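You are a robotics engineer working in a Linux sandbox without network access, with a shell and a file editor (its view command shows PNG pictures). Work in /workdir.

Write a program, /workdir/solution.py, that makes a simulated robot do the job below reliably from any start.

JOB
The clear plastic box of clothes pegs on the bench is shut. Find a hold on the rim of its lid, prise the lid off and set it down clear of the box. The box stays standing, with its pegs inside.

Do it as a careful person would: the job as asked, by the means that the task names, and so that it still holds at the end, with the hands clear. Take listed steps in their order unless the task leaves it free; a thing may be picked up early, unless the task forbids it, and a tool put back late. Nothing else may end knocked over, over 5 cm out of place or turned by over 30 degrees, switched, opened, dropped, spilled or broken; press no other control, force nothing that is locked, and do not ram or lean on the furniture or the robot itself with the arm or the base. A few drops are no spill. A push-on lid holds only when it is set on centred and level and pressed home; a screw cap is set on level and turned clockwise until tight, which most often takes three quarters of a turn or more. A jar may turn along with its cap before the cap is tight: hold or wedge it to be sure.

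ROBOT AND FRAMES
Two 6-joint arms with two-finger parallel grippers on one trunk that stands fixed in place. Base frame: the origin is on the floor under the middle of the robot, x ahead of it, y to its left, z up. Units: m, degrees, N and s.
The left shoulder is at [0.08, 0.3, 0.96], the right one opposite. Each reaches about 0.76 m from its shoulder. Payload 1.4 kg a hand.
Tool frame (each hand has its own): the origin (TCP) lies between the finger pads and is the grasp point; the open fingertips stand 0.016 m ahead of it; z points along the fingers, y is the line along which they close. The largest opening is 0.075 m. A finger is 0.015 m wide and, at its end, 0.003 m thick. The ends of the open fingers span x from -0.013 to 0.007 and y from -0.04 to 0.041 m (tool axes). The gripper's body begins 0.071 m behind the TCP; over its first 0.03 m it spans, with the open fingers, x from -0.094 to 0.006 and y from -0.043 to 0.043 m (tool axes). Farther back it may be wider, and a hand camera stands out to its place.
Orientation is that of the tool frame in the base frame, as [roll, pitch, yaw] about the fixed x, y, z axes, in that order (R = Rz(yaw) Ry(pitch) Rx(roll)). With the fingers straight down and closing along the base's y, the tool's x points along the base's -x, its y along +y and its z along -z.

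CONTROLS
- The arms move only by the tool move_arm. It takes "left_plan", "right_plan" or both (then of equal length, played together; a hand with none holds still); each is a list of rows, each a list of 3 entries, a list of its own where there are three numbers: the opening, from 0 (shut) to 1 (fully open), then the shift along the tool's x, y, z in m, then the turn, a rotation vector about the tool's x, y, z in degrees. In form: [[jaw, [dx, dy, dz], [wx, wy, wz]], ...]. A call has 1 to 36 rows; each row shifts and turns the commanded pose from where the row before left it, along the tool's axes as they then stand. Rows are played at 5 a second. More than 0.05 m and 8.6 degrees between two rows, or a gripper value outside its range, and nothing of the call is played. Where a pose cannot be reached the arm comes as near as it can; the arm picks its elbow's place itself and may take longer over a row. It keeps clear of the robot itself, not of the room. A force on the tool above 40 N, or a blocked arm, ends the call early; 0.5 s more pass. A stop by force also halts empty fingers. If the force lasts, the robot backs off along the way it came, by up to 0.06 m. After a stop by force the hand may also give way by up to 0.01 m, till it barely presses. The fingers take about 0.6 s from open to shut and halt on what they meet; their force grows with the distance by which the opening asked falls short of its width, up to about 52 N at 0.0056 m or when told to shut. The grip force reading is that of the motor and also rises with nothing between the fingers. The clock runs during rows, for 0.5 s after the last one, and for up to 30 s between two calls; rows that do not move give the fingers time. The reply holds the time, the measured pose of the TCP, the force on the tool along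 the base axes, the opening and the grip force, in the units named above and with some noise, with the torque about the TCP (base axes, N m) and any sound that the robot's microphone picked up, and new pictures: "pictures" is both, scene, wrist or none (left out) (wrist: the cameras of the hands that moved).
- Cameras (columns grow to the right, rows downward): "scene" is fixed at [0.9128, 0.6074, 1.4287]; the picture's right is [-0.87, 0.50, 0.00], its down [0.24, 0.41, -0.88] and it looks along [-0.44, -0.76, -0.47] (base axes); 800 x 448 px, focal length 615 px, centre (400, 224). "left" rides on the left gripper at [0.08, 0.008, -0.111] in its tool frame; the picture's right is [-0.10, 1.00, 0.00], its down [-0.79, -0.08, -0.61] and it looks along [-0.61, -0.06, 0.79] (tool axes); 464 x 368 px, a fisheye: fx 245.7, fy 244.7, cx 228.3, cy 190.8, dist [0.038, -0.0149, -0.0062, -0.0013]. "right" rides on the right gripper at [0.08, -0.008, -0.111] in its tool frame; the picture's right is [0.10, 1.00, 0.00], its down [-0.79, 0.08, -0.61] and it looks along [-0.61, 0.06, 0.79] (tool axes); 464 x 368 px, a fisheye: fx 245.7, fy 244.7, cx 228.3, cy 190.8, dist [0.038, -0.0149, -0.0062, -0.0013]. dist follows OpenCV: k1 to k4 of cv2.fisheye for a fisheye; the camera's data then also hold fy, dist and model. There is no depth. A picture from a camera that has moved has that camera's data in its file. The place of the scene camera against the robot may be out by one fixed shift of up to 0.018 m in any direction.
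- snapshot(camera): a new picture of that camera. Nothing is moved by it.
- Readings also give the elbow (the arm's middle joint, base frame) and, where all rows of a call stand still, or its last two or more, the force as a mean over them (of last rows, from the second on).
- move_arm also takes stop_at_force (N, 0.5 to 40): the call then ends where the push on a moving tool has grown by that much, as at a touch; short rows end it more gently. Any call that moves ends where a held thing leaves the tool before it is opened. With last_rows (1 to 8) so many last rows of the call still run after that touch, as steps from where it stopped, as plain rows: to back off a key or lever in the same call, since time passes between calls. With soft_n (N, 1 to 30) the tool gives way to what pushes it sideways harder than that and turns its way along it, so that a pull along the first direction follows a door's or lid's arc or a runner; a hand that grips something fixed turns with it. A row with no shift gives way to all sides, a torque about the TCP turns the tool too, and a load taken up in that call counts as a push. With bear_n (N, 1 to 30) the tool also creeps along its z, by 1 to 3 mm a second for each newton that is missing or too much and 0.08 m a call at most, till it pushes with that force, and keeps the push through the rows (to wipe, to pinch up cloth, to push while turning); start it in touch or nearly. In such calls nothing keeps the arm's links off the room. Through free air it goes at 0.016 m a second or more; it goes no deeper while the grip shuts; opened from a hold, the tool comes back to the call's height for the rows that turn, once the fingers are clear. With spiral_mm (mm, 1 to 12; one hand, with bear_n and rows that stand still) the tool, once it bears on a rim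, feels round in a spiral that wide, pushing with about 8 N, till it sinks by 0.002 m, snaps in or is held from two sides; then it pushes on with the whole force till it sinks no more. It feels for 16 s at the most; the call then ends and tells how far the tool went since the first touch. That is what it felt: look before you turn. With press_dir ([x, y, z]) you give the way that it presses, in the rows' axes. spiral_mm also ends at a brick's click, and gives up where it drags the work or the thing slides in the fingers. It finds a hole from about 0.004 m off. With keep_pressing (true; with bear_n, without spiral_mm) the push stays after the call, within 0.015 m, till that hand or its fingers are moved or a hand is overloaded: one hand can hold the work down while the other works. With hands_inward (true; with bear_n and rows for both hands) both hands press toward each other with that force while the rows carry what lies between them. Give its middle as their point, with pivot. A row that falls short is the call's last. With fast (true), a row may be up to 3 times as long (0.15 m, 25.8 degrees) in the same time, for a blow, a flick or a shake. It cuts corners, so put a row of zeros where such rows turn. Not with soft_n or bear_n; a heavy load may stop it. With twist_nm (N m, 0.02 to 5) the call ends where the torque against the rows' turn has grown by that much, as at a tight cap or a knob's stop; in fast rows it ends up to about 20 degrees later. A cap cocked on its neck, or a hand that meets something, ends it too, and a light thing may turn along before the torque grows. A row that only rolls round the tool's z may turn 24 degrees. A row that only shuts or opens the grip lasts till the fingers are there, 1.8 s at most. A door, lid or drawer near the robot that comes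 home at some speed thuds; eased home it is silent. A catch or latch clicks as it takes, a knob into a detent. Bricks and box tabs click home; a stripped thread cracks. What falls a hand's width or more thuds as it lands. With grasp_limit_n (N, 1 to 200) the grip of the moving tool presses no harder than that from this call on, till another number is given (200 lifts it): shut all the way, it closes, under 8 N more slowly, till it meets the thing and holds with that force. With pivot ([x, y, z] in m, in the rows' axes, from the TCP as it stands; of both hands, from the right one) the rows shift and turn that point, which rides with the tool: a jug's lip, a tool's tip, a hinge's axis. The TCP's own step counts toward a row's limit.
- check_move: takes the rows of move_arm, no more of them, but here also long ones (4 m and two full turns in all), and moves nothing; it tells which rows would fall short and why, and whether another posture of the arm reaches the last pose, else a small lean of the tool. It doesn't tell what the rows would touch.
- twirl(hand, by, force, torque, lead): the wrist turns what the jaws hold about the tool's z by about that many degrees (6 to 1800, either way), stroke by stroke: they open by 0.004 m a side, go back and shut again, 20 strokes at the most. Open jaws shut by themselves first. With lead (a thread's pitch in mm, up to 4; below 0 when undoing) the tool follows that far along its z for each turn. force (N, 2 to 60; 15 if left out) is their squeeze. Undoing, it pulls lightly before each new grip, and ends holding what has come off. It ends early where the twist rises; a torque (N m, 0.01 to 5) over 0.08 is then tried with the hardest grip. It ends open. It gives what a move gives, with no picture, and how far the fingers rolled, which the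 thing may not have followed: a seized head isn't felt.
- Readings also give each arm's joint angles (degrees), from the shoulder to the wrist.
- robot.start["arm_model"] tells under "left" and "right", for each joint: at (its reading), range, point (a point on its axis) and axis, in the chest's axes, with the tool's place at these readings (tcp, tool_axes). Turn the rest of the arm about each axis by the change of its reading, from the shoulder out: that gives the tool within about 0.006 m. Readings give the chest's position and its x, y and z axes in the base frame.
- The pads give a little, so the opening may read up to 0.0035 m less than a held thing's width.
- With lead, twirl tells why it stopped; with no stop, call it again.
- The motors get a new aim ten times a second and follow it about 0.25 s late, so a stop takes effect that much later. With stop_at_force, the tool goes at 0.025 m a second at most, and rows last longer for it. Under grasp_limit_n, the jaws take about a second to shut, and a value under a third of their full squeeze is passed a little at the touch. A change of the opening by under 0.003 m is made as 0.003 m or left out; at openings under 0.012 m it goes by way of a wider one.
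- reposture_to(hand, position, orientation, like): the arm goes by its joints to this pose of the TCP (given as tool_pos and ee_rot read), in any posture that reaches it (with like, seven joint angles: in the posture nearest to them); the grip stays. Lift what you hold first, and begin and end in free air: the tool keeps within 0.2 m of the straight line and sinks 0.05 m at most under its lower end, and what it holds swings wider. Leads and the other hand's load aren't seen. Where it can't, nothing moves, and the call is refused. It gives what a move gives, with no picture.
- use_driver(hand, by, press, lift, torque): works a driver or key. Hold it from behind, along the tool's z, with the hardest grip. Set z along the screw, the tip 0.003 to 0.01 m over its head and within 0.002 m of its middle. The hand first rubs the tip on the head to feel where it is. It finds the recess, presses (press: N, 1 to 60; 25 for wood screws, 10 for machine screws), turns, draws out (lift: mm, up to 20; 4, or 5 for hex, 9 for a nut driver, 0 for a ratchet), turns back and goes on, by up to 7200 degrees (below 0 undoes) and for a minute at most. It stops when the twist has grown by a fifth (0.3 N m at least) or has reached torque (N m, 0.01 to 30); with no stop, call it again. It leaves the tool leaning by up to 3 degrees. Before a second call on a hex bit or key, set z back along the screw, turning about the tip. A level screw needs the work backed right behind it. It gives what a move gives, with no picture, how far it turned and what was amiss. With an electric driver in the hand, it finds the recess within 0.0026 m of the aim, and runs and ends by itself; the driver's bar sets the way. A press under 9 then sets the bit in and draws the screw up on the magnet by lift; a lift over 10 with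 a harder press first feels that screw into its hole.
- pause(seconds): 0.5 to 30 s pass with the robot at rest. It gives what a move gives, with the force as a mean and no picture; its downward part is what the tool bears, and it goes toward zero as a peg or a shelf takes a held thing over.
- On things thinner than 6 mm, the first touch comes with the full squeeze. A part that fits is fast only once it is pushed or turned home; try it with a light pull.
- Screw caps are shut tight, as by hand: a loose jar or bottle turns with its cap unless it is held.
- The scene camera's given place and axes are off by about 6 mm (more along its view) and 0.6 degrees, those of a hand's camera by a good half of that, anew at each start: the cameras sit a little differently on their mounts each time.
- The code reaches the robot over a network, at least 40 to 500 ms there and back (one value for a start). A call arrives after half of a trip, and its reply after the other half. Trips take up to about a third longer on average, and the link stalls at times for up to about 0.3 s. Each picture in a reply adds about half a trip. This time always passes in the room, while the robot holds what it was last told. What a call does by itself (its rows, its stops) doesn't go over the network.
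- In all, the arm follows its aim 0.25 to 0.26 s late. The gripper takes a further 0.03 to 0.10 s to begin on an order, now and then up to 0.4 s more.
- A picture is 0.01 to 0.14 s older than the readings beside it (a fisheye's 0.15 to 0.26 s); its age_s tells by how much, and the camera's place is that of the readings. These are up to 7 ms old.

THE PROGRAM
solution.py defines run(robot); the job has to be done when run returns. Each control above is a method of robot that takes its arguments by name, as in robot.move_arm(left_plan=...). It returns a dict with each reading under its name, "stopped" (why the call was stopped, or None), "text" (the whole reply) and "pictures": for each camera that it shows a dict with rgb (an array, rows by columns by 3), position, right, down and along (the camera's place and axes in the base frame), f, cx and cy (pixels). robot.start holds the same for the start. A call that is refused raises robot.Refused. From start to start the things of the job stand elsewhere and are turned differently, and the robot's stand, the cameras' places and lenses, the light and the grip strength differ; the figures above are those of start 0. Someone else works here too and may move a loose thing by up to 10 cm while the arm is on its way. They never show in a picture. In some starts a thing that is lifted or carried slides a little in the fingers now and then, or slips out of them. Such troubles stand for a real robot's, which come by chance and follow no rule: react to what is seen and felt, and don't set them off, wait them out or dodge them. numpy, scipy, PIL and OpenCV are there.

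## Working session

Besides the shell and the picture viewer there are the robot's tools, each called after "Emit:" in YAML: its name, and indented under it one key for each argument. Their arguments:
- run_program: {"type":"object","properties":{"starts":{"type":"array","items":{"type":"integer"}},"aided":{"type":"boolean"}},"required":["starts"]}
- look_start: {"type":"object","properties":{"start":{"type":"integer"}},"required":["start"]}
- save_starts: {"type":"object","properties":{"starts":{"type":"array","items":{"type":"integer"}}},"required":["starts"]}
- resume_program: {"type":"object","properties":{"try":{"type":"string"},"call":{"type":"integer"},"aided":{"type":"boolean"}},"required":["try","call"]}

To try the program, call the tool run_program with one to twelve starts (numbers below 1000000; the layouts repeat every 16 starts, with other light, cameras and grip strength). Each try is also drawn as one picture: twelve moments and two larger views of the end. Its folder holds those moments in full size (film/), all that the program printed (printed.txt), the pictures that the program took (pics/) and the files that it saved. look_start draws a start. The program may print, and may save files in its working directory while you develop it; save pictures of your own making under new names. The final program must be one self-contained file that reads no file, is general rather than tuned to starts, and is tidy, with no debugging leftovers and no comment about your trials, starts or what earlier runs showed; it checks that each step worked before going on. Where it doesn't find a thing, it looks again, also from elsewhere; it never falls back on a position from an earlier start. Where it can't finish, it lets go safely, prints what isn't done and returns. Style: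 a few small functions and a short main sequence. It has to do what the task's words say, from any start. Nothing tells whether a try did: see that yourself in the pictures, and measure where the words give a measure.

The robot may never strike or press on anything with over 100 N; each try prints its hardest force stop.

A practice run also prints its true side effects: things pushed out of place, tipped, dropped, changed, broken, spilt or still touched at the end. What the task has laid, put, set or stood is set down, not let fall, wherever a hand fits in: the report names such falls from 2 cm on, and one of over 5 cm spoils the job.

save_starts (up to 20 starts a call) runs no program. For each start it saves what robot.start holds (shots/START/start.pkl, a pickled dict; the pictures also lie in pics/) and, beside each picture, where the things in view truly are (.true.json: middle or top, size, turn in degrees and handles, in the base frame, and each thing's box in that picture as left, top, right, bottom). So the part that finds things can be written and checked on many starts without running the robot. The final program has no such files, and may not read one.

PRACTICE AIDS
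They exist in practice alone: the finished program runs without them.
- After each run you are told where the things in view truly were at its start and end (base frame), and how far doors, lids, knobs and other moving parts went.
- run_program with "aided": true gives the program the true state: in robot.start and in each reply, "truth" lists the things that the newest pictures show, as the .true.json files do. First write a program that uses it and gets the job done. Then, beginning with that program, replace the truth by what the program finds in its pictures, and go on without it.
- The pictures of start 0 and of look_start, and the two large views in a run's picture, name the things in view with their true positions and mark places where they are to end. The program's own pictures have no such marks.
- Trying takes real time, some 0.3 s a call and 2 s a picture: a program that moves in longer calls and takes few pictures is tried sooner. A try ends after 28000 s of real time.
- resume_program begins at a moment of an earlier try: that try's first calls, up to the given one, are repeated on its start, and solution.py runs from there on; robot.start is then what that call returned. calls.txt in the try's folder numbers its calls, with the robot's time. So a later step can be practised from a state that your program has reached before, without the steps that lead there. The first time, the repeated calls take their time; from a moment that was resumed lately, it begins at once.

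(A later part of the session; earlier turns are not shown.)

View /workdir/pics/z.png

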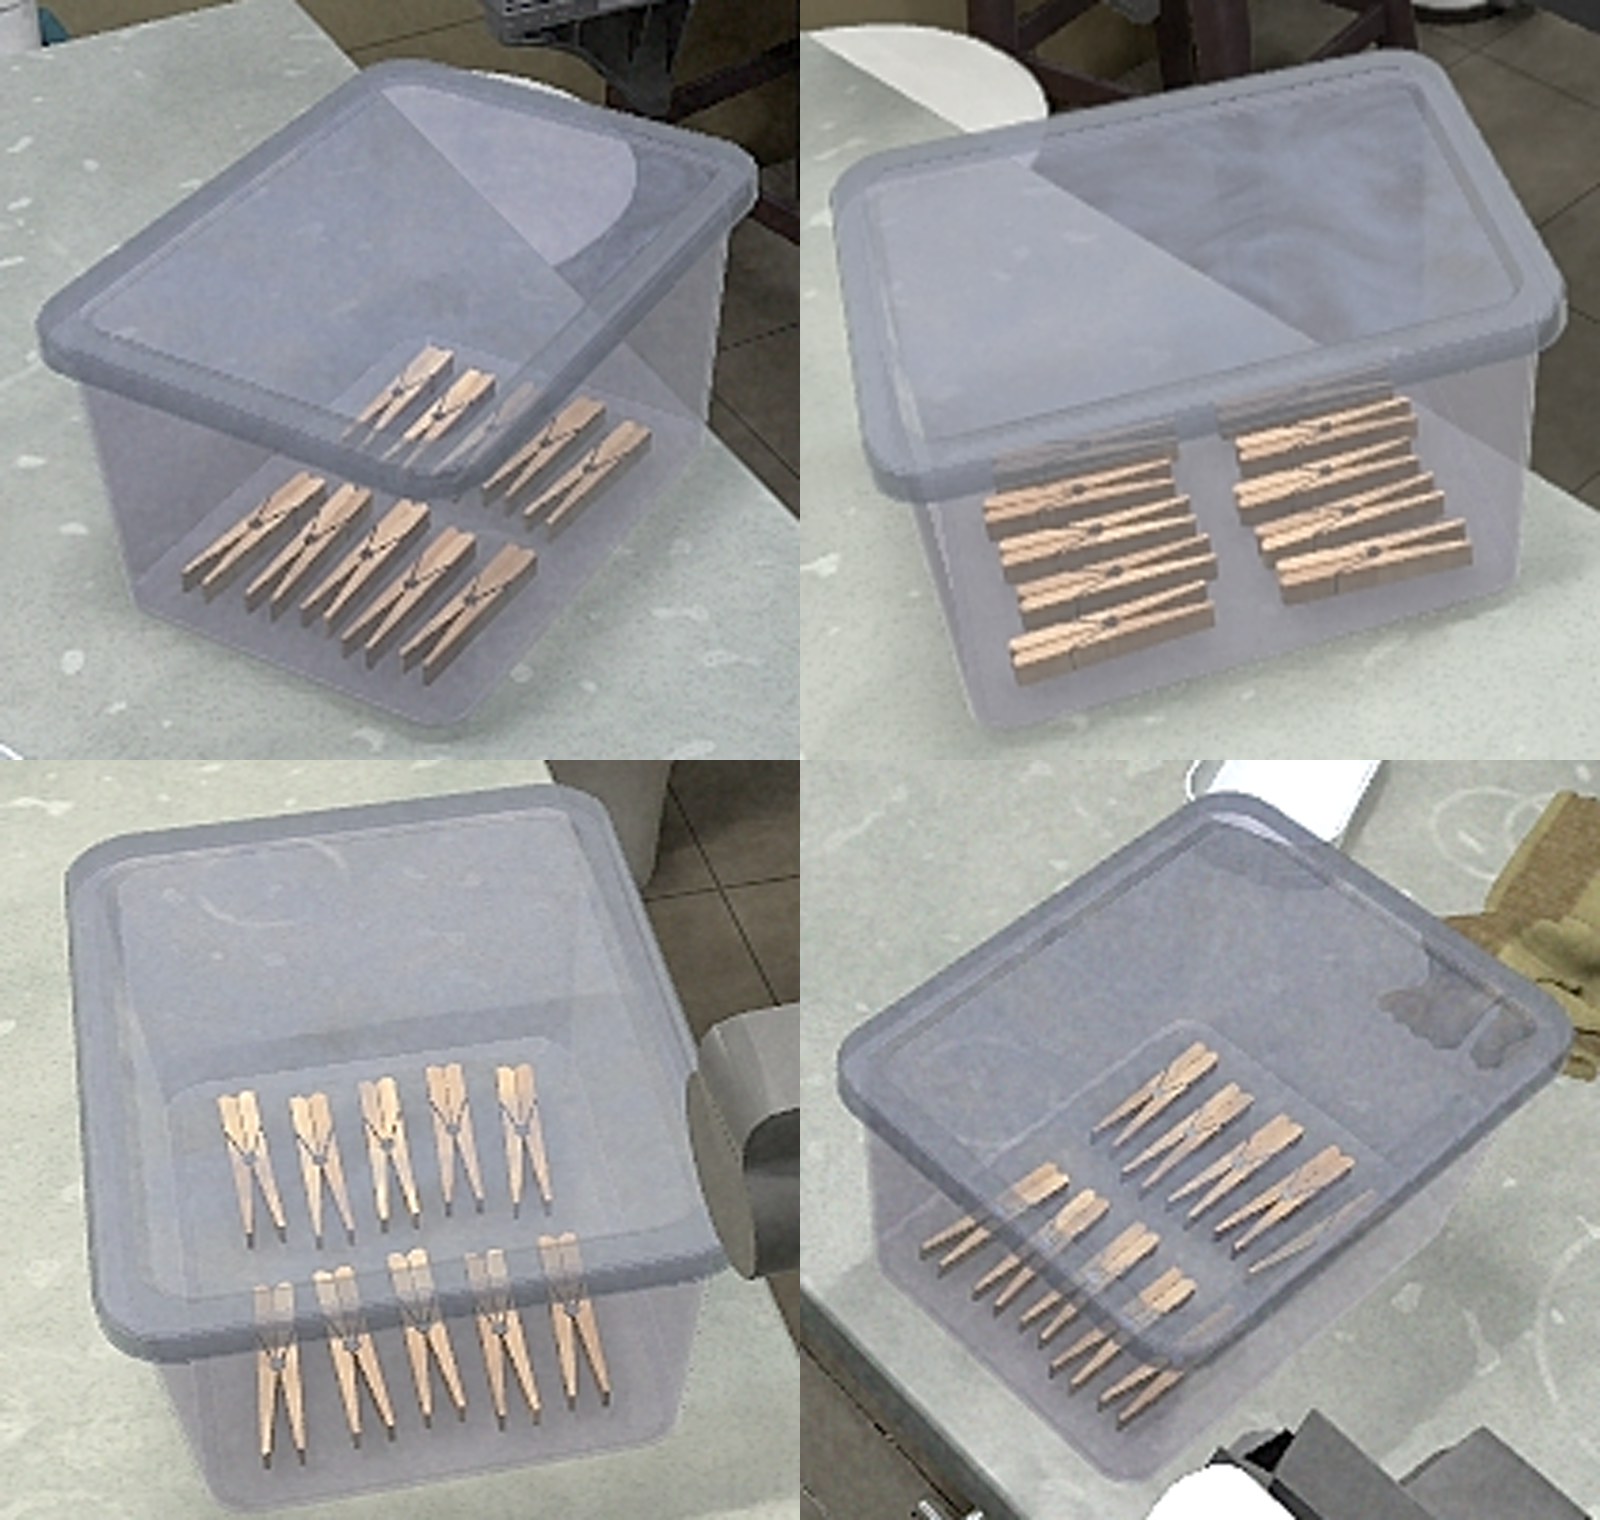

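```bash
mkdir -p /workdir/dev && cd /workdir/dev && cat > lib.py <<'E'
import numpy as np, cv2, pickle
from scipy.spatial.transform import Rotation as Rot
from scipy.optimize import least_squares
np.set_printoptions(precision=4, suppress=True, linewidth=150)
UP = np.array([0, 0, 1.0])

def rv(v): return Rot.from_rotvec(v).as_matrix()
def logr(R): return Rot.from_matrix(R).as_rotvec()
def unit(v): return np.asarray(v, float) / np.linalg.norm(v)
def heading(deg): return np.array([np.cos(np.radians(deg)), np.sin(np.radians(deg)), 0])
def tool_frame(az, dip, roll):
    """z toward azimuth az, dipping by dip; roll 0: camera below, +-90: jaws close vertically"""
    z = heading(az) * np.cos(np.radians(dip)) - UP * np.sin(np.radians(dip))
    y = heading(az + 90)
    R = np.column_stack([np.cross(y, z), y, z])
    return R @ rv([0, 0, np.radians(roll)])

class Kin:
    def __init__(s, start, side):
        m = start['arm_model'][side]
        s.idx = [0, 1, 3, 4, 5, 6]
        s.at = np.radians(np.array(m['at'])[s.idx]); s.rng = np.radians(np.array(m['range'])[s.idx])
        A = np.array(start['chest axes']).T; c = np.array(start['chest position'])
        s.pt = np.array(m['point'])[s.idx] @ A.T + c; s.ax = np.array(m['axis'])[s.idx] @ A.T
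        s.ax /= np.linalg.norm(s.ax, axis=1)[:, None]
        s.tcp = A @ m['tcp'] + c; s.R0 = Rot.from_matrix(A @ np.array(m['tool_axes']).T).as_matrix()
    def fk(s, q):
        R = np.eye(3); t = np.zeros(3); P = []; Ax = []
        Rs = Rot.from_rotvec(s.ax * (q - s.at)[:, None]).as_matrix()
        for i in range(6):
            P.append(R @ s.pt[i] + t); Ax.append(R @ s.ax[i])
            t = t + R @ (s.pt[i] - Rs[i] @ s.pt[i]); R = R @ Rs[i]
        return R @ s.tcp + t, R @ s.R0, np.array(P), np.array(Ax)
    def ik(s, p, R, q0=None, n=40):
        q = (s.at if q0 is None else q0).copy()
        for _ in range(n):
            pp, RR, P, Ax = s.fk(q)
            e = np.r_[p - pp, 0.2 * logr(R @ RR.T)]
            if np.linalg.norm(e) < 1e-4: break
            J = np.vstack([np.cross(Ax, pp - P).T, 0.2 * Ax.T])
            dq = np.linalg.solve(J.T @ J + 1e-4 * np.eye(6), J.T @ e)
            q = np.clip(q + dq * min(1, 0.4 / np.abs(dq).max()), s.rng[:, 0], s.rng[:, 1])
        return q, np.linalg.norm(e)

class Bot:
    def __init__(s, robot):
        s.robot = robot; s.r = dict(robot.start); s.cmd = {}; s.jaw = {}; s.n = 0; s.log = []
        for h in ('left', 'right'):
            s.cmd[h] = s.pose(h); s.jaw[h] = min(1.0, s.r[h + '_finger_gap'] / 0.075)
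    def pose(s, h):
        return np.array(s.r[h + '_tool_pos']), Rot.from_euler('xyz', s.r[h + '_ee_rot'], degrees=True).as_matrix()
    def note(s, r, tag=''):
        s.r.update(r); s.n += 1; s.last = r
        s.log.append({k: v for k, v in r.items()})
        return r
    def show(s, h, tag=''):
        r = s.r; p, R = s.pose(h); cp, cR = s.cmd[h]
        print(f"[{s.n}] {tag} t={r['time_s']} {h} p={p} lag={(p-cp)*1000} rlag={np.degrees(logr(R@cR.T)).round(1)} F={r[h+'_ft_force']} M={r[h+'_moment']} gap={r[h+'_finger_gap']} g={r[h+'_grasp_force']} stop={s.last.get('stopped')}", [l for l in s.last['text'].split('\n') if 'sound' in l.lower() or 'heard' in l.lower()])
    def truth(s, show=True):
        out = {}
        tr = s.last.get('truth') if s.n else s.r.get('truth')
        for t in (tr['things'] if isinstance(tr, dict) else tr or []):
            if t['name'].startswith('storage'):
                out['lid' if 'lid' in t['name'] else 'box'] = t
        if show: print('     truth', {k: (t['centre'], t['yaw'], t['tilt']) for k, t in out.items()})
        return out
    def rows(s, h, p, R, jaw, n):
        p0, R0 = s.cmd[h]; w = logr(R0.T @ R) / n; rows = []
        for i in range(n):
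            Ri = R0 @ rv(w * i)
            rows.append([float(jaw), (Ri.T @ (p - p0) / n).tolist(), np.degrees(w).tolist()])
        return rows
    def move(s, tg, step=0.04, turn=8.0, n=1, hold=0, **kw):
        """tg: {hand: (p, R, jaw)}"""
        T = {}
        for h, (p, R, j) in tg.items():
            T[h] = (s.cmd[h][0] if p is None else np.array(p, float), s.cmd[h][1] if R is None else R, s.jaw[h] if j is None else j)
            n = max(n, int(np.ceil(np.linalg.norm(T[h][0] - s.cmd[h][0]) / step)), int(np.ceil(np.degrees(np.linalg.norm(logr(s.cmd[h][1].T @ T[h][1]))) / turn)))
        plans = {h + '_plan': s.rows(h, *T[h], n) + [[float(T[h][2]), [0, 0, 0], [0, 0, 0]]] * hold for h in T}
        r = s.note(s.robot.move_arm(**plans, **kw))
        for h in T:
            s.cmd[h] = T[h][:2]; s.jaw[h] = T[h][2]
        return r
    def dump(s):
        pickle.dump(s.log, open('log.pkl', 'wb'))
E
cat > e1.py <<'E'
def run(robot):
    b = Bot(robot)
    print(robot.start.keys()); print(type(robot.start.get('truth')))
    b.truth()
    h = 'right'
    for i in range(3):
        b.move({h: (None, None, None)}, n=2); b.show(h, 'zero')
    b.move({h: ([0.36, -0.3, 1.05], None, None)}); b.show(h, 'up')
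    print(b.last['text'])
    for i in range(2):
        b.move({h: (None, None, None)}, n=2); b.show(h, 'zero')
    R = tool_frame(20, 0, 90)
    b.move({h: ([0.42, -0.2, 1.05], R, None)}, pictures='both'); b.show(h, 'horiz'); b.truth()
    print(b.last['text'])
    R = tool_frame(0, 0, 90)
    b.move({h: ([0.40, -0.03, 0.96], R, None)}, pictures='both'); b.show(h, 'pre'); b.truth()
    print(b.last['text'])
    b.move({h: ([0.462, -0.03, 0.96], R, 0.6)}, step=0.01, pictures='both'); b.show(h, 'in'); b.truth()
    b.dump()
E
cat > mk.sh <<'E'
#!/bin/bash
cd /workdir/dev; cat "$@" > /workdir/solution.py
E
chmod +x mk.sh; ./mk.sh lib.py e1.py
python3 -c "
from lib import *
st=pickle.load(open('../shots/15/start.pkl','rb'))
k=Kin(st,'right')
print(tool_frame(0,90,0))
for p,a in [([0.36,-0.3,1.05],(0,90,0)),([0.42,-0.2,1.05],(20,0,90)),([0.4,-0.03,0.96],(0,0,90)),([0.462,-0.03,0.96],(0,0,90)),([0.462,-0.03,0.96],(0,0,-90))]:
    q,e=k.ik(np.array(p),tool_frame(*a)); print(np.degrees(q),e, k.fk(q)[2][2:5].round(2).tolist())
print(tool_frame(0,0,90))
"
```

```text
[[-1.  0.  0.]
 [ 0.  1.  0.]
 [-0.  0. -1.]]
[-0.001  18.9621 65.6977 88.     89.9953 -0.0023] 0.04039213856269298 [[0.17, -0.3, 1.21], [0.4, -0.3, 1.29], [0.45, -0.3, 1.22]]
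[  0.4688 -14.2484 159.1864 -54.9308  70.4579  90.0035] 9.622738685101647e-07 [[0.01, -0.3, 1.22], [0.2, -0.3, 1.05], [0.28, -0.3, 1.09]]
[ 52.448   25.0207 150.3845 -85.3962 142.437   90.0097] 2.3993269341269636e-06 [[0.14, -0.2, 1.2], [0.19, -0.13, 0.96], [0.23, -0.07, 1.0]]
[ 43.793   29.3822 140.2567 -79.6302 133.7821  90.009 ] 7.396396160759441e-07 [[0.17, -0.2, 1.19], [0.24, -0.13, 0.96], [0.3, -0.07, 1.0]]
[ 53.1001  37.1981 123.1197 -70.3241 143.0932 -90.0031] 6.347421686118095e-05 [[0.17, -0.16, 1.17], [0.25, -0.05, 0.96], [0.3, 0.01, 1.0]]
[[ 0.  0.  1.]
 [ 1.  0.  0.]
 [-0.  1.  0.]]
```

```bash
cd /workdir/dev && sed -i 's/b.move({h: (\[0.36, -0.3, 1.05\], None, None)})/b.move({h: ([0.38, -0.3, 1.0], tool_frame(0,60,0), None)})/' e1.py && ./mk.sh lib.py e1.py
```

```text
(no output)
```

Emit:
run_program:
  starts: [15]
  aided: true

```text
start 15: the program ran to its end; ended at 15 s after 9 calls; force stops 0; side effects: none; picture: runs/002_start15/film.png
truly, at the start (base frame, m): storage box middle [0.56, 0.026, 0.897], turned 0.0 degrees; peg jaw middle [0.509, 0.079, 0.844], turned to -0.0 degrees (shut 0.0, open 14.0); clothes peg middle [0.514, 0.075, 0.844], turned 93.0 degrees; peg jaw middle [0.533, 0.073, 0.844], turned to -0.0 degrees (shut 0.0, open 14.0); clothes peg middle [0.538, 0.069, 0.844], turned 91.0 degrees; peg jaw middle [0.557, 0.076, 0.844], turned to -0.0 degrees (shut 0.0, open 14.0); clothes peg middle [0.562, 0.072, 0.844], turned 89.0 degrees; peg jaw middle [0.581, 0.079, 0.844], turned to -0.0 degrees (shut 0.0, open 14.0); clothes peg middle [0.586, 0.075, 0.844], turned 87.0 degrees; peg jaw middle [0.508, -0.018, 0.844], turned to -0.0 degrees (shut 0.0, open 14.0); clothes peg middle [0.514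, -0.023, 0.844], turned 87.0 degrees; peg jaw middle [0.605, 0.073, 0.844], turned to -0.0 degrees (shut 0.0, open 14.0); clothes peg middle [0.61, 0.068, 0.844], turned 85.0 degrees; peg jaw middle [0.532, -0.016, 0.844], turned to -0.0 degrees (shut 0.0, open 14.0); clothes peg middle [0.538, -0.02, 0.844], turned 93.0 degrees; storage box lid middle [0.56, 0.026, 0.96], turned 0.0 degrees
truly, at the end (base frame, m): storage box middle [0.56, 0.026, 0.897], turned 0.0 degrees; storage box lid middle [0.56, 0.026, 0.96], turned 0.0 degrees; peg jaw middle [0.508, -0.018, 0.844], turned to -0.0 degrees (shut 0.0, open 14.0); clothes peg middle [0.514, -0.023, 0.844], turned 87.0 degrees; peg jaw middle [0.532, -0.016, 0.844], turned to -0.0 degrees (shut 0.0, open 14.0); clothes peg middle [0.538, -0.02, 0.844], turned 93.0 degrees; peg jaw middle [0.556, -0.013, 0.844], turned to -0.0 degrees (shut 0.0, open 14.0); clothes peg middle [0.562, -0.017, 0.844], turned 91.0 degrees; peg jaw middle [0.509, 0.079, 0.844], turned to -0.0 degrees (shut 0.0, open 14.0); clothes peg middle [0.514, 0.075, 0.844], turned 93.0 degrees; peg jaw middle [0.58, -0.019, 0.844], turned to -0.0 degrees (shut 0.0, open 14.0); peg jaw middle [0.533, 0.073, 0.844], turned to -0.0 degrees (shut 0.0, open 14.0); clothes peg middle [0.586, -0.023, 0.844], turned 89.0 degrees; clothes peg middle [0.538, 0.069, 0.844], turned 91.0 degrees; peg jaw middle [0.557, 0.076, 0.844], turned to -0.0 degrees (shut 0.0, open 14.0); peg jaw middle [0.605, -0.016, 0.844], turned to -0.0 degrees (shut 0.0, open 14.0)
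truly, parts that move: peg jaw turns from 0 (shut) to 14 (open) degrees: -0 at the start, -0 to -0 on the way, -0 at the end; peg jaw turns from 0 (shut) to 14 (open) degrees: -0 at the start, -0 to -0 on the way, -0 at the end; peg jaw turns from 0 (shut) to 14 (open) degrees: -0 at the start, -0 to -0 on the way, -0 at the end; peg jaw turns from 0 (shut) to 14 (open) degrees: -0 at the start, -0 to -0 on the way, -0 at the end; peg jaw turns from 0 (shut) to 14 (open) degrees: -0 at the start, -0 to -0 on the way, -0 at the end; peg jaw turns from 0 (shut) to 14 (open) degrees: -0 at the start, -0 to -0 on the way, -0 at the end; peg jaw turns from 0 (shut) to 14 (open) degrees: -0 at the start, -0 to -0 on the way, -0 at the end; peg jaw turns from 0 (shut) to 14 (open) degrees: -0 at the start, -0 to -0 on the way, -0 at the end
-0.   0.2 -0. ] F=[2.0, -0.3, 0.5] M=[0.02, -0.04, 0.01] gap=0.075 g=0.1 stop=None []
[6] zero t=6.9 right p=[ 0.3819 -0.299   0.9992] lag=[ 1.9  1.  -0.8] rlag=[-0.   0.2 -0. ] F=[1.2, 0.5, 1.0] M=[-0.02, -0.01, -0.01] gap=0.075 g=0.0 stop=None []
[7] horiz t=10.3 right p=[ 0.4207 -0.1993  1.0529] lag=[0.7 0.7 2.9] rlag=[-0.3 -0.4  0.2] F=[-1.1, -2.9, 3.6] M=[-0.02, 0.07, 0.05] gap=0.075 g=0.1 stop=None []
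     truth {'box': ([0.56, 0.026, 0.897], 0.0, 0), 'lid': ([0.56, 0.026, 0.96], 0.0, 0)}
time_s: 10.3
left_tool_pos: [0.3968, 0.3012, 0.8854]
left_ee_rot: [179.6, 0.0, 179.7]
left_ft_force: [0.3, -0.9, -1.1]
left_moment: [0.01, -0.02, 0.04]
left_finger_gap: 0.075
left_grasp_force: 0.1
left_joint angles: [0.0, 26.7, 0.0, 93.3, 60.0, 90.4, -0.2]
left_elbow: [0.1978, 0.3, 1.196]
right_tool_pos: [0.4207, -0.1993, 1.0529]
right_ee_rot: [89.7, 0.4, 110.2]
right_ft_force: [-1.1, -2.9, 3.6]
right_moment: [-0.02, 0.07, 0.05]
right_finger_gap: 0.075
right_grasp_force: 0.1
right_joint angles: [0.5, -14.6, 0.0, 158.6, -54.4, 70.4, 89.7]
right_elbow: [0.014, -0.3, 1.2161]
right joints allow a turn about the tool's z of: [20.0, -200.0]
chest position: [-0.0001, 0.0, 0.9601]
chest axes: [[1.0, 0.0, 0.0], [0.0, 1.0, 0.0], [0.0, 0.0, 1.0]]
[8] pre t=12.2 right p=[ 0.3957 -0.0341  0.959 ] lag=[-4.3 -4.1 -1. ] rlag=[-0.2  0.3  0.2] F=[-1.0, -3.2, 1.6] M=[0.01, 0.01, 0.05] gap=0.075 g=0.0 stop=None []
     truth {'box': ([0.56, 0.026, 0.897], 0.0, 0), 'lid': ([0.56, 0.026, 0.96], 0.0, 0)}
time_s: 12.2
left_tool_pos: [0.3968, 0.3013, 0.8854]
left_ee_rot: [179.6, 0.0, 179.8]
left_ft_force: [0.5, -0.5, -0.2]
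left_moment: [-0.02, -0.04, -0.02]
left_finger_gap: 0.075
left_grasp_force: 0.0
left_joint angles: [0.0, 26.7, 0.0, 93.3, 60.0, 90.4, -0.2]
left_elbow: [0.1978, 0.3, 1.196]
right_tool_pos: [0.3957, -0.0341, 0.959]
right_ee_rot: [90.3, 0.2, 90.2]
right_ft_force: [-1.0, -3.2, 1.6]
right_moment: [0.01, 0.01, 0.05]
right_finger_gap: 0.075
right_grasp_force: 0.0
right_joint angles: [52.5, 24.2, 0.0, 151.9, -85.7, 142.3, 90.2]
right_elbow: [0.1381, -0.198, 1.2008]
right joints allow a turn about the tool's z of: [10.0, -200.0]
chest position: [-0.0001, 0.0, 0.9601]
chest axes: [[1.0, 0.0, 0.0], [0.0, 1.0, 0.0], [0.0, 0.0, 1.0]]
[9] in t=14.4 right p=[ 0.4598 -0.0308  0.9637] lag=[-2.2 -0.8  3.7] rlag=[-0.  -0.3 -0.2] F=[-3.1, -1.7, 1.9] M=[-0.01, -0.05, -0.04] gap=0.0451 g=0.0 stop=None []
     truth {'box': ([0.56, 0.026, 0.897], 0.0, 0), 'lid': ([0.56, 0.026, 0.96], 0.0, 0)}
```

```bash
cd /workdir; ls runs/002_start15 runs/002_start15/*/ ; head -c 2500 runs/002_start15/printed.txt | grep -v '^left\|^right\|^chest'; cat runs/002_start15/calls.txt | cut -c1-200
cat > dev/mont.py <<'E'
import sys, numpy as np, cv2
# usage: mont.py out cols width files...
out, cols, w = sys.argv[1], int(sys.argv[2]), int(sys.argv[3])
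ims = []
for f in sys.argv[4:]:
    im = cv2.imread(f); im = cv2.resize(im, (w, int(im.shape[0] * w / im.shape[1])), interpolation=cv2.INTER_CUBIC if w > im.shape[1] else cv2.INTER_AREA)
    im = np.clip((im / 255.) ** 0.75 * 255 * 1.1, 0, 255).astype('uint8')
    cv2.putText(im, '/'.join(f.split('/')[-3:]).replace('pics/', ''), (4, 14), 0, 0.45, (0, 255, 255), 1); ims.append(im)
rows = []
for i in range(0, len(ims), cols):
    r = ims[i:i + cols]; H = max(x.shape[0] for x in r)
    r = [np.pad(x, ((0, H - x.shape[0]), (0, 0), (0, 0))) for x in r]
    r = np.hstack(r); rows.append(np.pad(r, ((0, 0), (0, cols * w - r.shape[1]), (0, 0))))
cv2.imwrite(out, np.vstack(rows))
E
python3 dev/mont.py pics/v.png 2 700 $(ls runs/002_start15/pics/*.png | tail -4)
```

```text
runs/002_start15:
calls.txt
film
film.png
log.pkl
pics
printed.txt
solution.py

runs/002_start15/film/:
00_0s.png
01_0s.png
02_6s.png
03_6s.png
04_10s.png
05_10s.png
06_12s.png
07_12s.png
08_14s.png
09_14s.png
10_15s.png
11_15s.png

runs/002_start15/pics/:
000_left.json
000_left.png
000_right.json
000_right.png
000_scene.json
000_scene.png
008_right.json
008_right.png
008_scene.json
008_scene.png
009_right.json
009_right.png
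009_scene.json
009_scene.png
010_right.json
010_right.png
010_scene.json
010_scene.png
dict_keys(['stopped', 'text', 'time_s', 'left_tool_pos', 'left_ee_rot', 'left_ft_force', 'left_moment', 'left_finger_gap', 'left_grasp_force', 'left_joint angles', 'left_elbow', 'right_tool_pos', 'right_ee_rot', 'right_ft_force', 'right_moment', 'right_finger_gap', 'right_grasp_force', 'right_joint angles', 'right_elbow', 'chest position', 'chest axes', 'truth', 'pictures', 'arm_model'])
<class 'list'>
     truth {'box': ([0.56, 0.026, 0.897], 0.0, 0), 'lid': ([0.56, 0.026, 0.96], 0.0, 0)}
[1] zero t=1.0 right p=[ 0.3964 -0.3004  0.8843] lag=[ 0.  -0.2  0. ] rlag=[0. 0. 0.] F=[0.1, 1.2, 0.1] M=[0.01, 0.01, 0.0] gap=0.075 g=0.0 stop=None []
[2] zero t=2.1 right p=[ 0.3964 -0.3004  0.8843] lag=[ 0.  -0.2  0. ] rlag=[0. 0. 0.] F=[0.4, -0.5, -0.4] M=[-0.03, 0.02, 0.03] gap=0.075 g=0.0 stop=None []
[3] zero t=3.2 right p=[ 0.3964 -0.3004  0.8843] lag=[ 0.  -0.2  0. ] rlag=[0. 0. 0.] F=[-0.1, -0.2, 0.8] M=[0.03, 0.0, -0.03] gap=0.075 g=0.1 stop=None []
[4] up t=4.7 right p=[ 0.3819 -0.2995  0.9993] lag=[ 1.9  0.5 -0.7] rlag=[ 0.   0.2 -0.1] F=[2.8, 0.4, -0.3] M=[0.0, -0.06, -0.07] gap=0.075 g=0.1 stop=None []
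time_s: 4.7
[5] zero t=5.8 right p=[ 0.3819 -0.299   0.9992] lag=[ 1.9  1.  -0.8] rlag=[-0.   0.2 -0. ] F=[2.0, -0.3, 0.5] M=[0.02, -0.04, 0.01] gap=0.075 g=0.1 stop=None []
[6] zero t=6.9 right p=[ 0.3819 -0.299   0.9992] lag=[ 1.9  1.  -0.8] rlag=[-0.   0.2 -0. ] F=[1.2, 0.5, 1.0] M=[-0.02, -0.01, -0.01] gap=0.075 g=0.0 stop=None []
[7] horiz t=10.3 right p=[ 0.4207 -0.1993  1.0529] lag=[0.7 0.7 2.9] rlag=[-0.3 -0.4  0.2] F=[-1.1, -2.9, 3.6] M=[-0.02, 0.07, 0.05] gap=0.075 g=0.1 stop=None []
     truth {'box': ([0.56, 0.026, 0.897], 0.0, 0), 'lid': ([0.56, 0.026, 0.96], 0.0, 0)}
time_s: 10.3
1 1.0 s move_arm
2 2.1 s move_arm
3 3.2 s move_arm
4 4.7 s move_arm
5 5.8 s move_arm
6 6.9 s move_arm
7 10.3 s move_arm
8 12.2 s move_arm
9 14.4 s move_arm
```

View /workdir/pics/v.png

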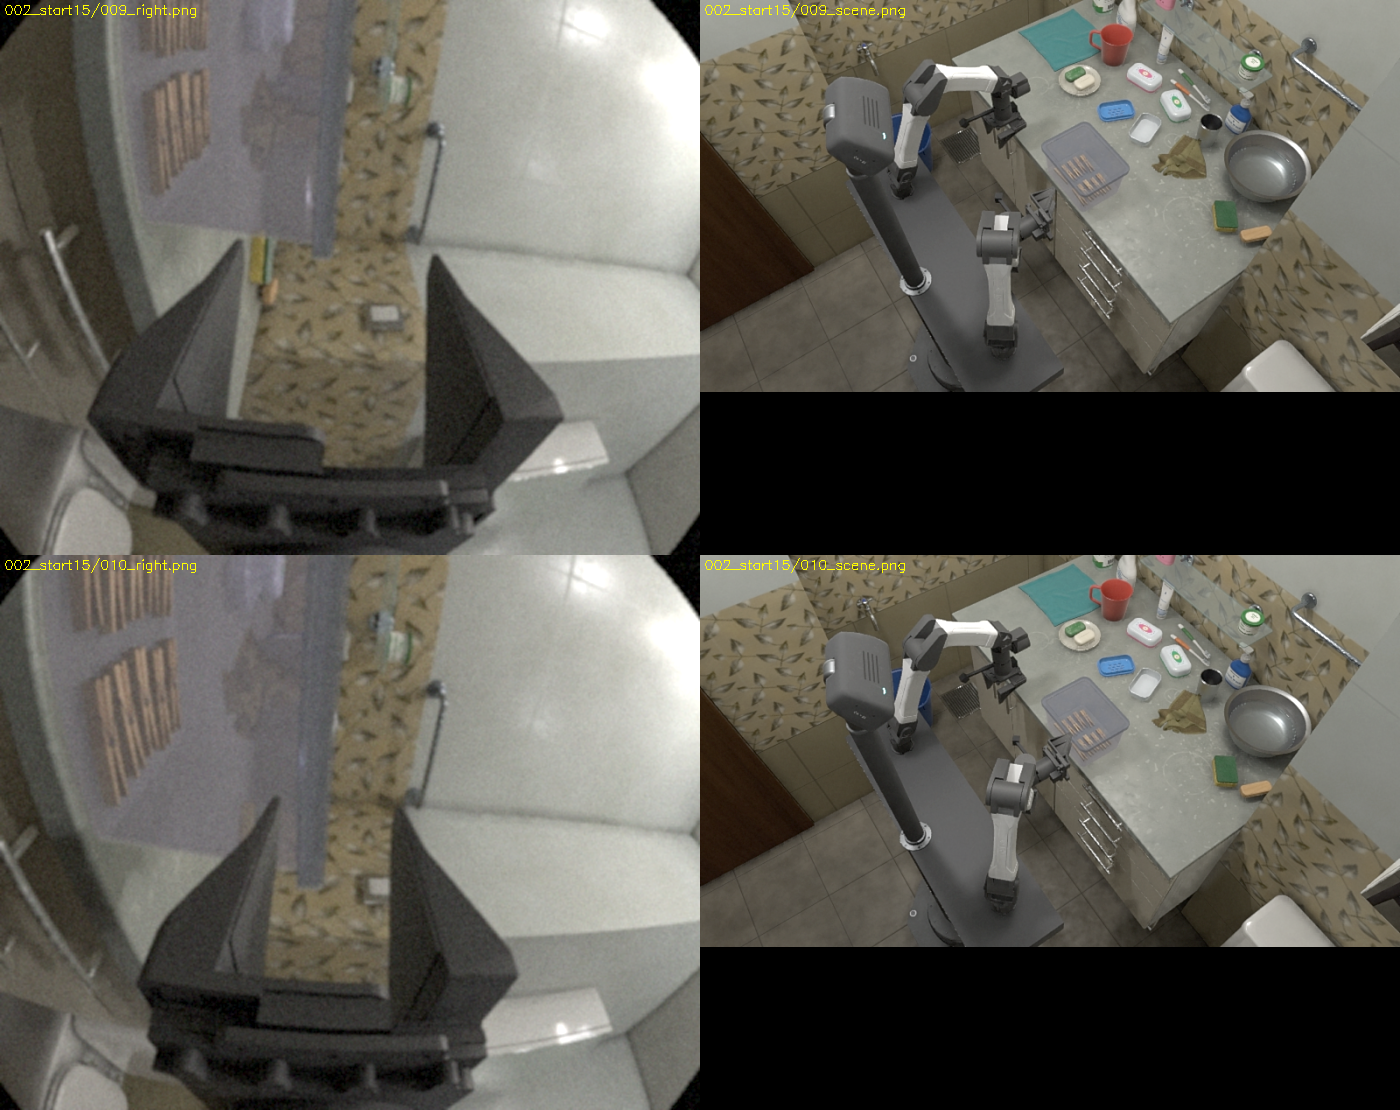

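```bash
cd /workdir/dev && python3 - <<'E'
s=open('lib.py').read()
s=s.replace("class Bot:","def say(*a):\n    with open('say.txt', 'a') as f: print(*a, file=f)\n\nclass Bot:")
s=s.replace('        print(f"[{s.n}]','        say(f"[{s.n}]').replace("if show: print(","if show: say(")
s=s.replace("""[l for l in s.last['text'].split('\\n') if 'sound' in l.lower() or 'heard' in l.lower()])""","""[l for l in s.last['text'].split('\\n') if not l.startswith(('left', 'right', 'chest', 'time_s'))] or '')""")
s=s.replace("p={p} lag={(p-cp)*1000} rlag","p={p} lag={((p-cp)*1000).round(1)} rlag")
open('lib.py','w').write(s)
E
cat > e2.py <<'E'
def run(robot):
    b = Bot(robot); h = 'right'
    X = np.array([1., 0, 0])
    for i in range(3):
        b.move({h: (b.cmd[h][0] + X * 0.004, None, None)}, step=0.002, pictures='wrist'); b.show(h, 'in'); b.truth()
    b.move({h: (None, None, 0.0)}, n=1, hold=3, pictures='wrist'); b.show(h, 'grip'); b.truth()
    for i in range(4):
        b.move({h: (b.cmd[h][0] + UP * 0.01, None, None)}, step=0.005, hold=2, pictures='wrist'); b.show(h, 'up'); b.truth()
    b.dump()
E
./mk.sh lib.py e2.py
```

```text
(no output)
```

Emit:
resume_program:
  try: "002_start15"
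  call: 9
  aided: true

```text
start 15: the program ran to its end; ended at 28 s after 8 calls; force stops 0; side effects: peg box/cap is still touched; picture: runs/003_start15/film.png
truly, at the start (base frame, m): storage box middle [0.56, 0.026, 0.897], turned 0.0 degrees; peg jaw middle [0.509, 0.079, 0.844], turned to -0.0 degrees (shut 0.0, open 14.0); clothes peg middle [0.514, 0.075, 0.844], turned 93.0 degrees; peg jaw middle [0.533, 0.073, 0.844], turned to -0.0 degrees (shut 0.0, open 14.0); clothes peg middle [0.538, 0.069, 0.844], turned 91.0 degrees; peg jaw middle [0.557, 0.076, 0.844], turned to -0.0 degrees (shut 0.0, open 14.0); clothes peg middle [0.562, 0.072, 0.844], turned 89.0 degrees; peg jaw middle [0.581, 0.079, 0.844], turned to -0.0 degrees (shut 0.0, open 14.0); clothes peg middle [0.586, 0.075, 0.844], turned 87.0 degrees; peg jaw middle [0.508, -0.018, 0.844], turned to -0.0 degrees (shut 0.0, open 14.0); clothes peg middle [0.514, -0.023, 0.844], turned 87.0 degrees; peg jaw middle [0.605, 0.073, 0.844], turned to -0.0 degrees (shut 0.0, open 14.0); clothes peg middle [0.61, 0.068, 0.844], turned 85.0 degrees; peg jaw middle [0.532, -0.016, 0.844], turned to -0.0 degrees (shut 0.0, open 14.0); clothes peg middle [0.538, -0.02, 0.844], turned 93.0 degrees; storage box lid middle [0.56, 0.026, 0.96], turned 0.0 degrees
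truly, at the end (base frame, m): storage box middle [0.559, 0.022, 0.907], turned 0.0 degrees; storage box lid middle [0.564, 0.026, 0.969], turned 0.0 degrees; peg jaw middle [0.504, -0.025, 0.86], turned to -0.0 degrees (shut 0.0, open 14.0); clothes peg middle [0.51, -0.03, 0.86], turned 87.0 degrees; peg jaw middle [0.528, -0.022, 0.858], turned to -0.0 degrees (shut 0.0, open 14.0); clothes peg middle [0.534, -0.027, 0.858], turned 94.0 degrees; peg jaw middle [0.552, -0.019, 0.856], turned to -0.0 degrees (shut 0.0, open 14.0); clothes peg middle [0.558, -0.023, 0.856], turned 92.0 degrees; peg jaw middle [0.503, 0.072, 0.855], turned to -0.0 degrees (shut 0.0, open 14.0); peg jaw middle [0.577, -0.025, 0.855], turned to -0.0 degrees (shut 0.0, open 14.0); clothes peg middle [0.509, 0.068, 0.855], turned 93.0 degrees; peg jaw middle [0.528, 0.067, 0.853], turned to -0.0 degrees (shut 0.0, open 14.0); clothes peg middle [0.582, -0.029, 0.855], turned 90.0 degrees; clothes peg middle [0.533, 0.062, 0.854], turned 91.0 degrees; peg jaw middle [0.552, 0.07, 0.852], turned to -0.0 degrees (shut 0.0, open 14.0); peg jaw middle [0.601, -0.021, 0.853], turned to -0.0 degrees (shut 0.0, open 14.0)
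truly, parts that move: peg jaw turns from 0 (shut) to 14 (open) degrees: -0 at the start, -0 to -0 on the way, -0 at the end; peg jaw turns from 0 (shut) to 14 (open) degrees: -0 at the start, -0 to -0 on the way, -0 at the end; peg jaw turns from 0 (shut) to 14 (open) degrees: -0 at the start, -0 to -0 on the way, -0 at the end; peg jaw turns from 0 (shut) to 14 (open) degrees: -0 at the start, -0 to -0 on the way, -0 at the end; peg jaw turns from 0 (shut) to 14 (open) degrees: -0 at the start, -0 to -0 on the way, -0 at the end; peg jaw turns from 0 (shut) to 14 (open) degrees: -0 at the start, -0 to -0 on the way, -0 at the end; peg jaw turns from 0 (shut) to 14 (open) degrees: -0 at the start, -0 to -0 on the way, -0 at the end; peg jaw turns from 0 (shut) to 14 (open) degrees: -0 at the start, -0 to -0 on the way, -0 at the end
```

```bash
cd /workdir; d=$(ls -d runs/* | tail -1); echo $d; cat $d/say.txt; python3 dev/mont.py pics/v.png 3 464 $(ls $d/pics/*right.png | tail -6)
```

```text
runs/003_start15
[1] in t=15.9 right p=[ 0.4621 -0.0302  0.9633] lag=[-1.4  0.5 -0.3] rlag=[0.  0.1 0.1] F=[-2.3, -2.1, 2.8] M=[0.02, -0.02, -0.05] gap=0.0451 g=0.1 stop=None 
     truth {'box': ([0.56, 0.026, 0.897], 0.0, 0), 'lid': ([0.56, 0.026, 0.96], 0.0, 0)}
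[2] in t=17.2 right p=[ 0.4669 -0.0305  0.9629] lag=[-0.6  0.2 -0.7] rlag=[0.  0.1 0. ] F=[-1.8, -1.3, 1.7] M=[0.0, -0.04, -0.04] gap=0.0451 g=0.0 stop=None 
     truth {'box': ([0.56, 0.026, 0.897], 0.0, 0), 'lid': ([0.56, 0.026, 0.96], 0.0, 0)}
[3] in t=18.6 right p=[ 0.4714 -0.0312  0.9633] lag=[-0.1 -0.5 -0.3] rlag=[-0.1  0.   0.1] F=[-3.5, -2.0, 2.2] M=[-0.02, -0.04, -0.03] gap=0.0451 g=0.1 stop=None 
     truth {'box': ([0.564, 0.026, 0.897], 1.0, 0), 'lid': ([0.564, 0.026, 0.96], 1.0, 0)}
[4] grip t=20.4 right p=[ 0.4716 -0.0312  0.9571] lag=[ 0.1 -0.5 -6.5] rlag=[-0.5  0.5 -0. ] F=[-2.4, -1.5, 1.5] M=[-0.03, -0.05, -0.02] gap=0.0124 g=55.0 stop=None 
     truth {'box': ([0.563, 0.026, 0.898], 1.0, 1), 'lid': ([0.564, 0.026, 0.961], 1.0, 1)}
[5] up t=22.1 right p=[ 0.472  -0.031   0.9597] lag=[  0.5  -0.3 -13.9] rlag=[-0.8  0.9 -0. ] F=[-0.4, 0.5, -3.6] M=[0.13, -0.12, -0.04] gap=0.0124 g=54.7 stop=None 
     truth {'box': ([0.563, 0.026, 0.899], 0.0, 1), 'lid': ([0.565, 0.026, 0.962], 0.0, 1)}
[6] up t=23.9 right p=[ 0.4718 -0.0308  0.9653] lag=[  0.3  -0.1 -18.3] rlag=[-1.7  1.9  0.1] F=[0.5, 0.3, -4.0] M=[0.06, -0.04, 0.0] gap=0.0124 g=55.6 stop=None 
     truth {'box': ([0.562, 0.025, 0.902], 0.0, 3), 'lid': ([0.565, 0.026, 0.965], 0.0, 3)}
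[7] up t=25.7 right p=[ 0.4714 -0.0317  0.9697] lag=[ -0.1  -1.  -23.9] rlag=[-2.4  2.6  0. ] F=[-0.5, 1.2, -5.0] M=[0.02, 0.01, -0.06] gap=0.0124 g=55.5 stop=None 
     truth {'box': ([0.561, 0.024, 0.904], 0.0, 4), 'lid': ([0.564, 0.026, 0.967], 0.0, 4)}
[8] up t=27.5 right p=[ 0.4712 -0.0319  0.9746] lag=[ -0.3  -1.2 -29. ] rlag=[-3.1  3.4  0.1] F=[0.7, 0.4, -4.3] M=[0.03, 0.03, -0.06] gap=0.0124 g=54.7 stop=None 
     truth {'box': ([0.559, 0.022, 0.907], 0.0, 5), 'lid': ([0.564, 0.026, 0.969], 0.0, 5)}
```

View /workdir/pics/v.png

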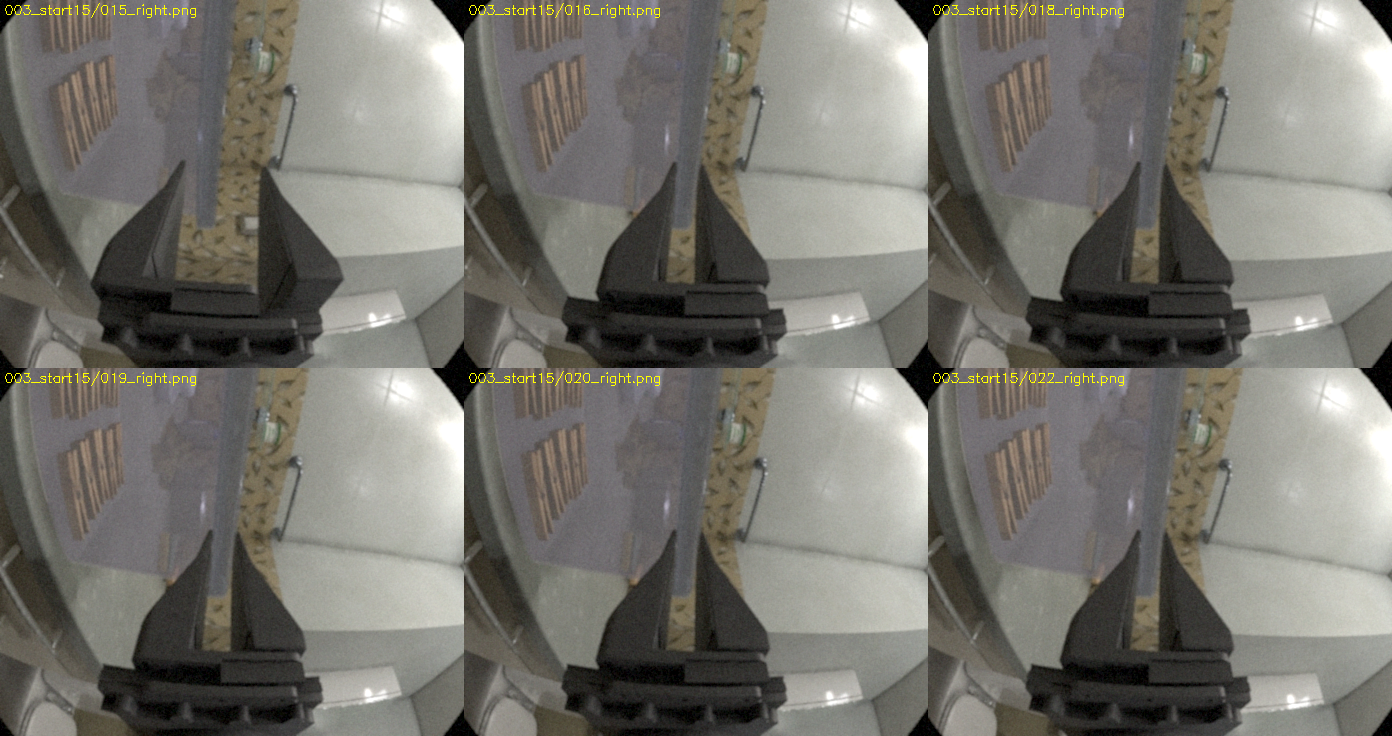

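```bash
cd /workdir/dev && cat > e3.py <<'E'
def run(robot):
    b = Bot(robot); h = 'right'; g = 'left'
    b.move({g: ([0.38, 0.3, 1.02], tool_frame(0, 55, 0), 0.0)})
    b.move({g: ([0.53, 0.08, 1.02], tool_frame(-45, 45, 90), 0.0)}, pictures='both'); b.show(g, 'above'); b.truth()
    b.move({g: ([0.53, 0.06, 0.98], None, 0.0)}, step=0.01); b.show(g, 'near')
    for i in range(6):
        b.move({g: (b.cmd[g][0] - UP * 0.015, None, None)}, step=0.005, hold=2); b.show(g, 'press')
    b.note(robot.snapshot(camera='scene')); b.truth()
    for i in range(7):
        b.move({h: (b.cmd[h][0] + UP * 0.02, None, None)}, step=0.005, hold=2, pictures='wrist'); b.show(h, 'up'); b.show(g); b.truth()
    b.dump()
E
./mk.sh lib.py e3.py
cat > /workdir/dev/last.sh <<'E'
#!/bin/bash
cd /workdir; d=$(ls -d runs/* | tail -1); echo $d; cat $d/say.txt | sed 's/  */ /g; s/stop=None//'
E
chmod +x last.sh
```

```text
(no output)
```

Emit:
resume_program:
  try: "003_start15"
  call: 13
  aided: true

```text
start 15: the program ran to its end; ended at 55 s after 17 calls; force stops 0; side effects: peg box was pushed out of place; peg box/cap is still touched; picture: runs/004_start15/film.png
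truly, at the start (base frame, m): storage box middle [0.56, 0.026, 0.897], turned 0.0 degrees; peg jaw middle [0.509, 0.079, 0.844], turned to -0.0 degrees (shut 0.0, open 14.0); clothes peg middle [0.514, 0.075, 0.844], turned 93.0 degrees; peg jaw middle [0.533, 0.073, 0.844], turned to -0.0 degrees (shut 0.0, open 14.0); clothes peg middle [0.538, 0.069, 0.844], turned 91.0 degrees; peg jaw middle [0.557, 0.076, 0.844], turned to -0.0 degrees (shut 0.0, open 14.0); clothes peg middle [0.562, 0.072, 0.844], turned 89.0 degrees; peg jaw middle [0.581, 0.079, 0.844], turned to -0.0 degrees (shut 0.0, open 14.0); clothes peg middle [0.586, 0.075, 0.844], turned 87.0 degrees; peg jaw middle [0.508, -0.018, 0.844], turned to -0.0 degrees (shut 0.0, open 14.0); clothes peg middle [0.514, -0.023, 0.844], turned 87.0 degrees; peg jaw middle [0.605, 0.073, 0.844], turned to -0.0 degrees (shut 0.0, open 14.0); clothes peg middle [0.61, 0.068, 0.844], turned 85.0 degrees; peg jaw middle [0.532, -0.016, 0.844], turned to -0.0 degrees (shut 0.0, open 14.0); clothes peg middle [0.538, -0.02, 0.844], turned 93.0 degrees; storage box lid middle [0.56, 0.026, 0.96], turned 0.0 degrees
truly, at the end (base frame, m): storage box middle [0.565, -0.001, 0.92], turned -1.0 degrees; storage box lid middle [0.565, 0.015, 0.981], turned -1.0 degrees; peg jaw middle [0.511, -0.056, 0.879], turned to -0.0 degrees (shut 0.0, open 14.0); clothes peg middle [0.516, -0.06, 0.881], turned 85.0 degrees; clothes peg middle [0.567, 0.031, 0.857], turned 87.0 degrees; peg jaw middle [0.562, 0.035, 0.856], turned to -0.0 degrees (shut 0.0, open 14.0); clothes peg middle [0.543, 0.029, 0.858], turned 90.0 degrees; peg jaw middle [0.537, 0.033, 0.857], turned to -0.0 degrees (shut 0.0, open 14.0); peg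 jaw middle [0.586, 0.038, 0.855], turned to -0.0 degrees (shut 0.0, open 14.0); clothes peg middle [0.592, 0.033, 0.857], turned 85.0 degrees; peg jaw middle [0.535, -0.054, 0.879], turned to -0.0 degrees (shut 0.0, open 14.0); clothes peg middle [0.519, 0.035, 0.857], turned 92.0 degrees; peg jaw middle [0.559, -0.051, 0.878], turned to -0.0 degrees (shut 0.0, open 14.0); clothes peg middle [0.565, -0.056, 0.879], turned 90.0 degrees; peg jaw middle [0.611, 0.032, 0.856], turned to -0.0 degrees (shut 0.0, open 14.0); peg jaw middle [0.513, 0.039, 0.855], turned to -0.0 degrees (shut 0.0, open 14.0)
truly, parts that move: peg jaw turns from 0 (shut) to 14 (open) degrees: -0 at the start, -0 to -0 on the way, -0 at the end; peg jaw turns from 0 (shut) to 14 (open) degrees: -0 at the start, -0 to -0 on the way, -0 at the end; peg jaw turns from 0 (shut) to 14 (open) degrees: -0 at the start, -0 to -0 on the way, -0 at the end; peg jaw turns from 0 (shut) to 14 (open) degrees: -0 at the start, -0 to -0 on the way, -0 at the end; peg jaw turns from 0 (shut) to 14 (open) degrees: -0 at the start, -0 to -0 on the way, -0 at the end; peg jaw turns from 0 (shut) to 14 (open) degrees: -0 at the start, -0 to -0 on the way, -0 at the end; peg jaw turns from 0 (shut) to 14 (open) degrees: -0 at the start, -0 to -0 on the way, -0 at the end; peg jaw turns from 0 (shut) to 14 (open) degrees: -0 at the start, -0 to -0 on the way, -0 at the end
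```

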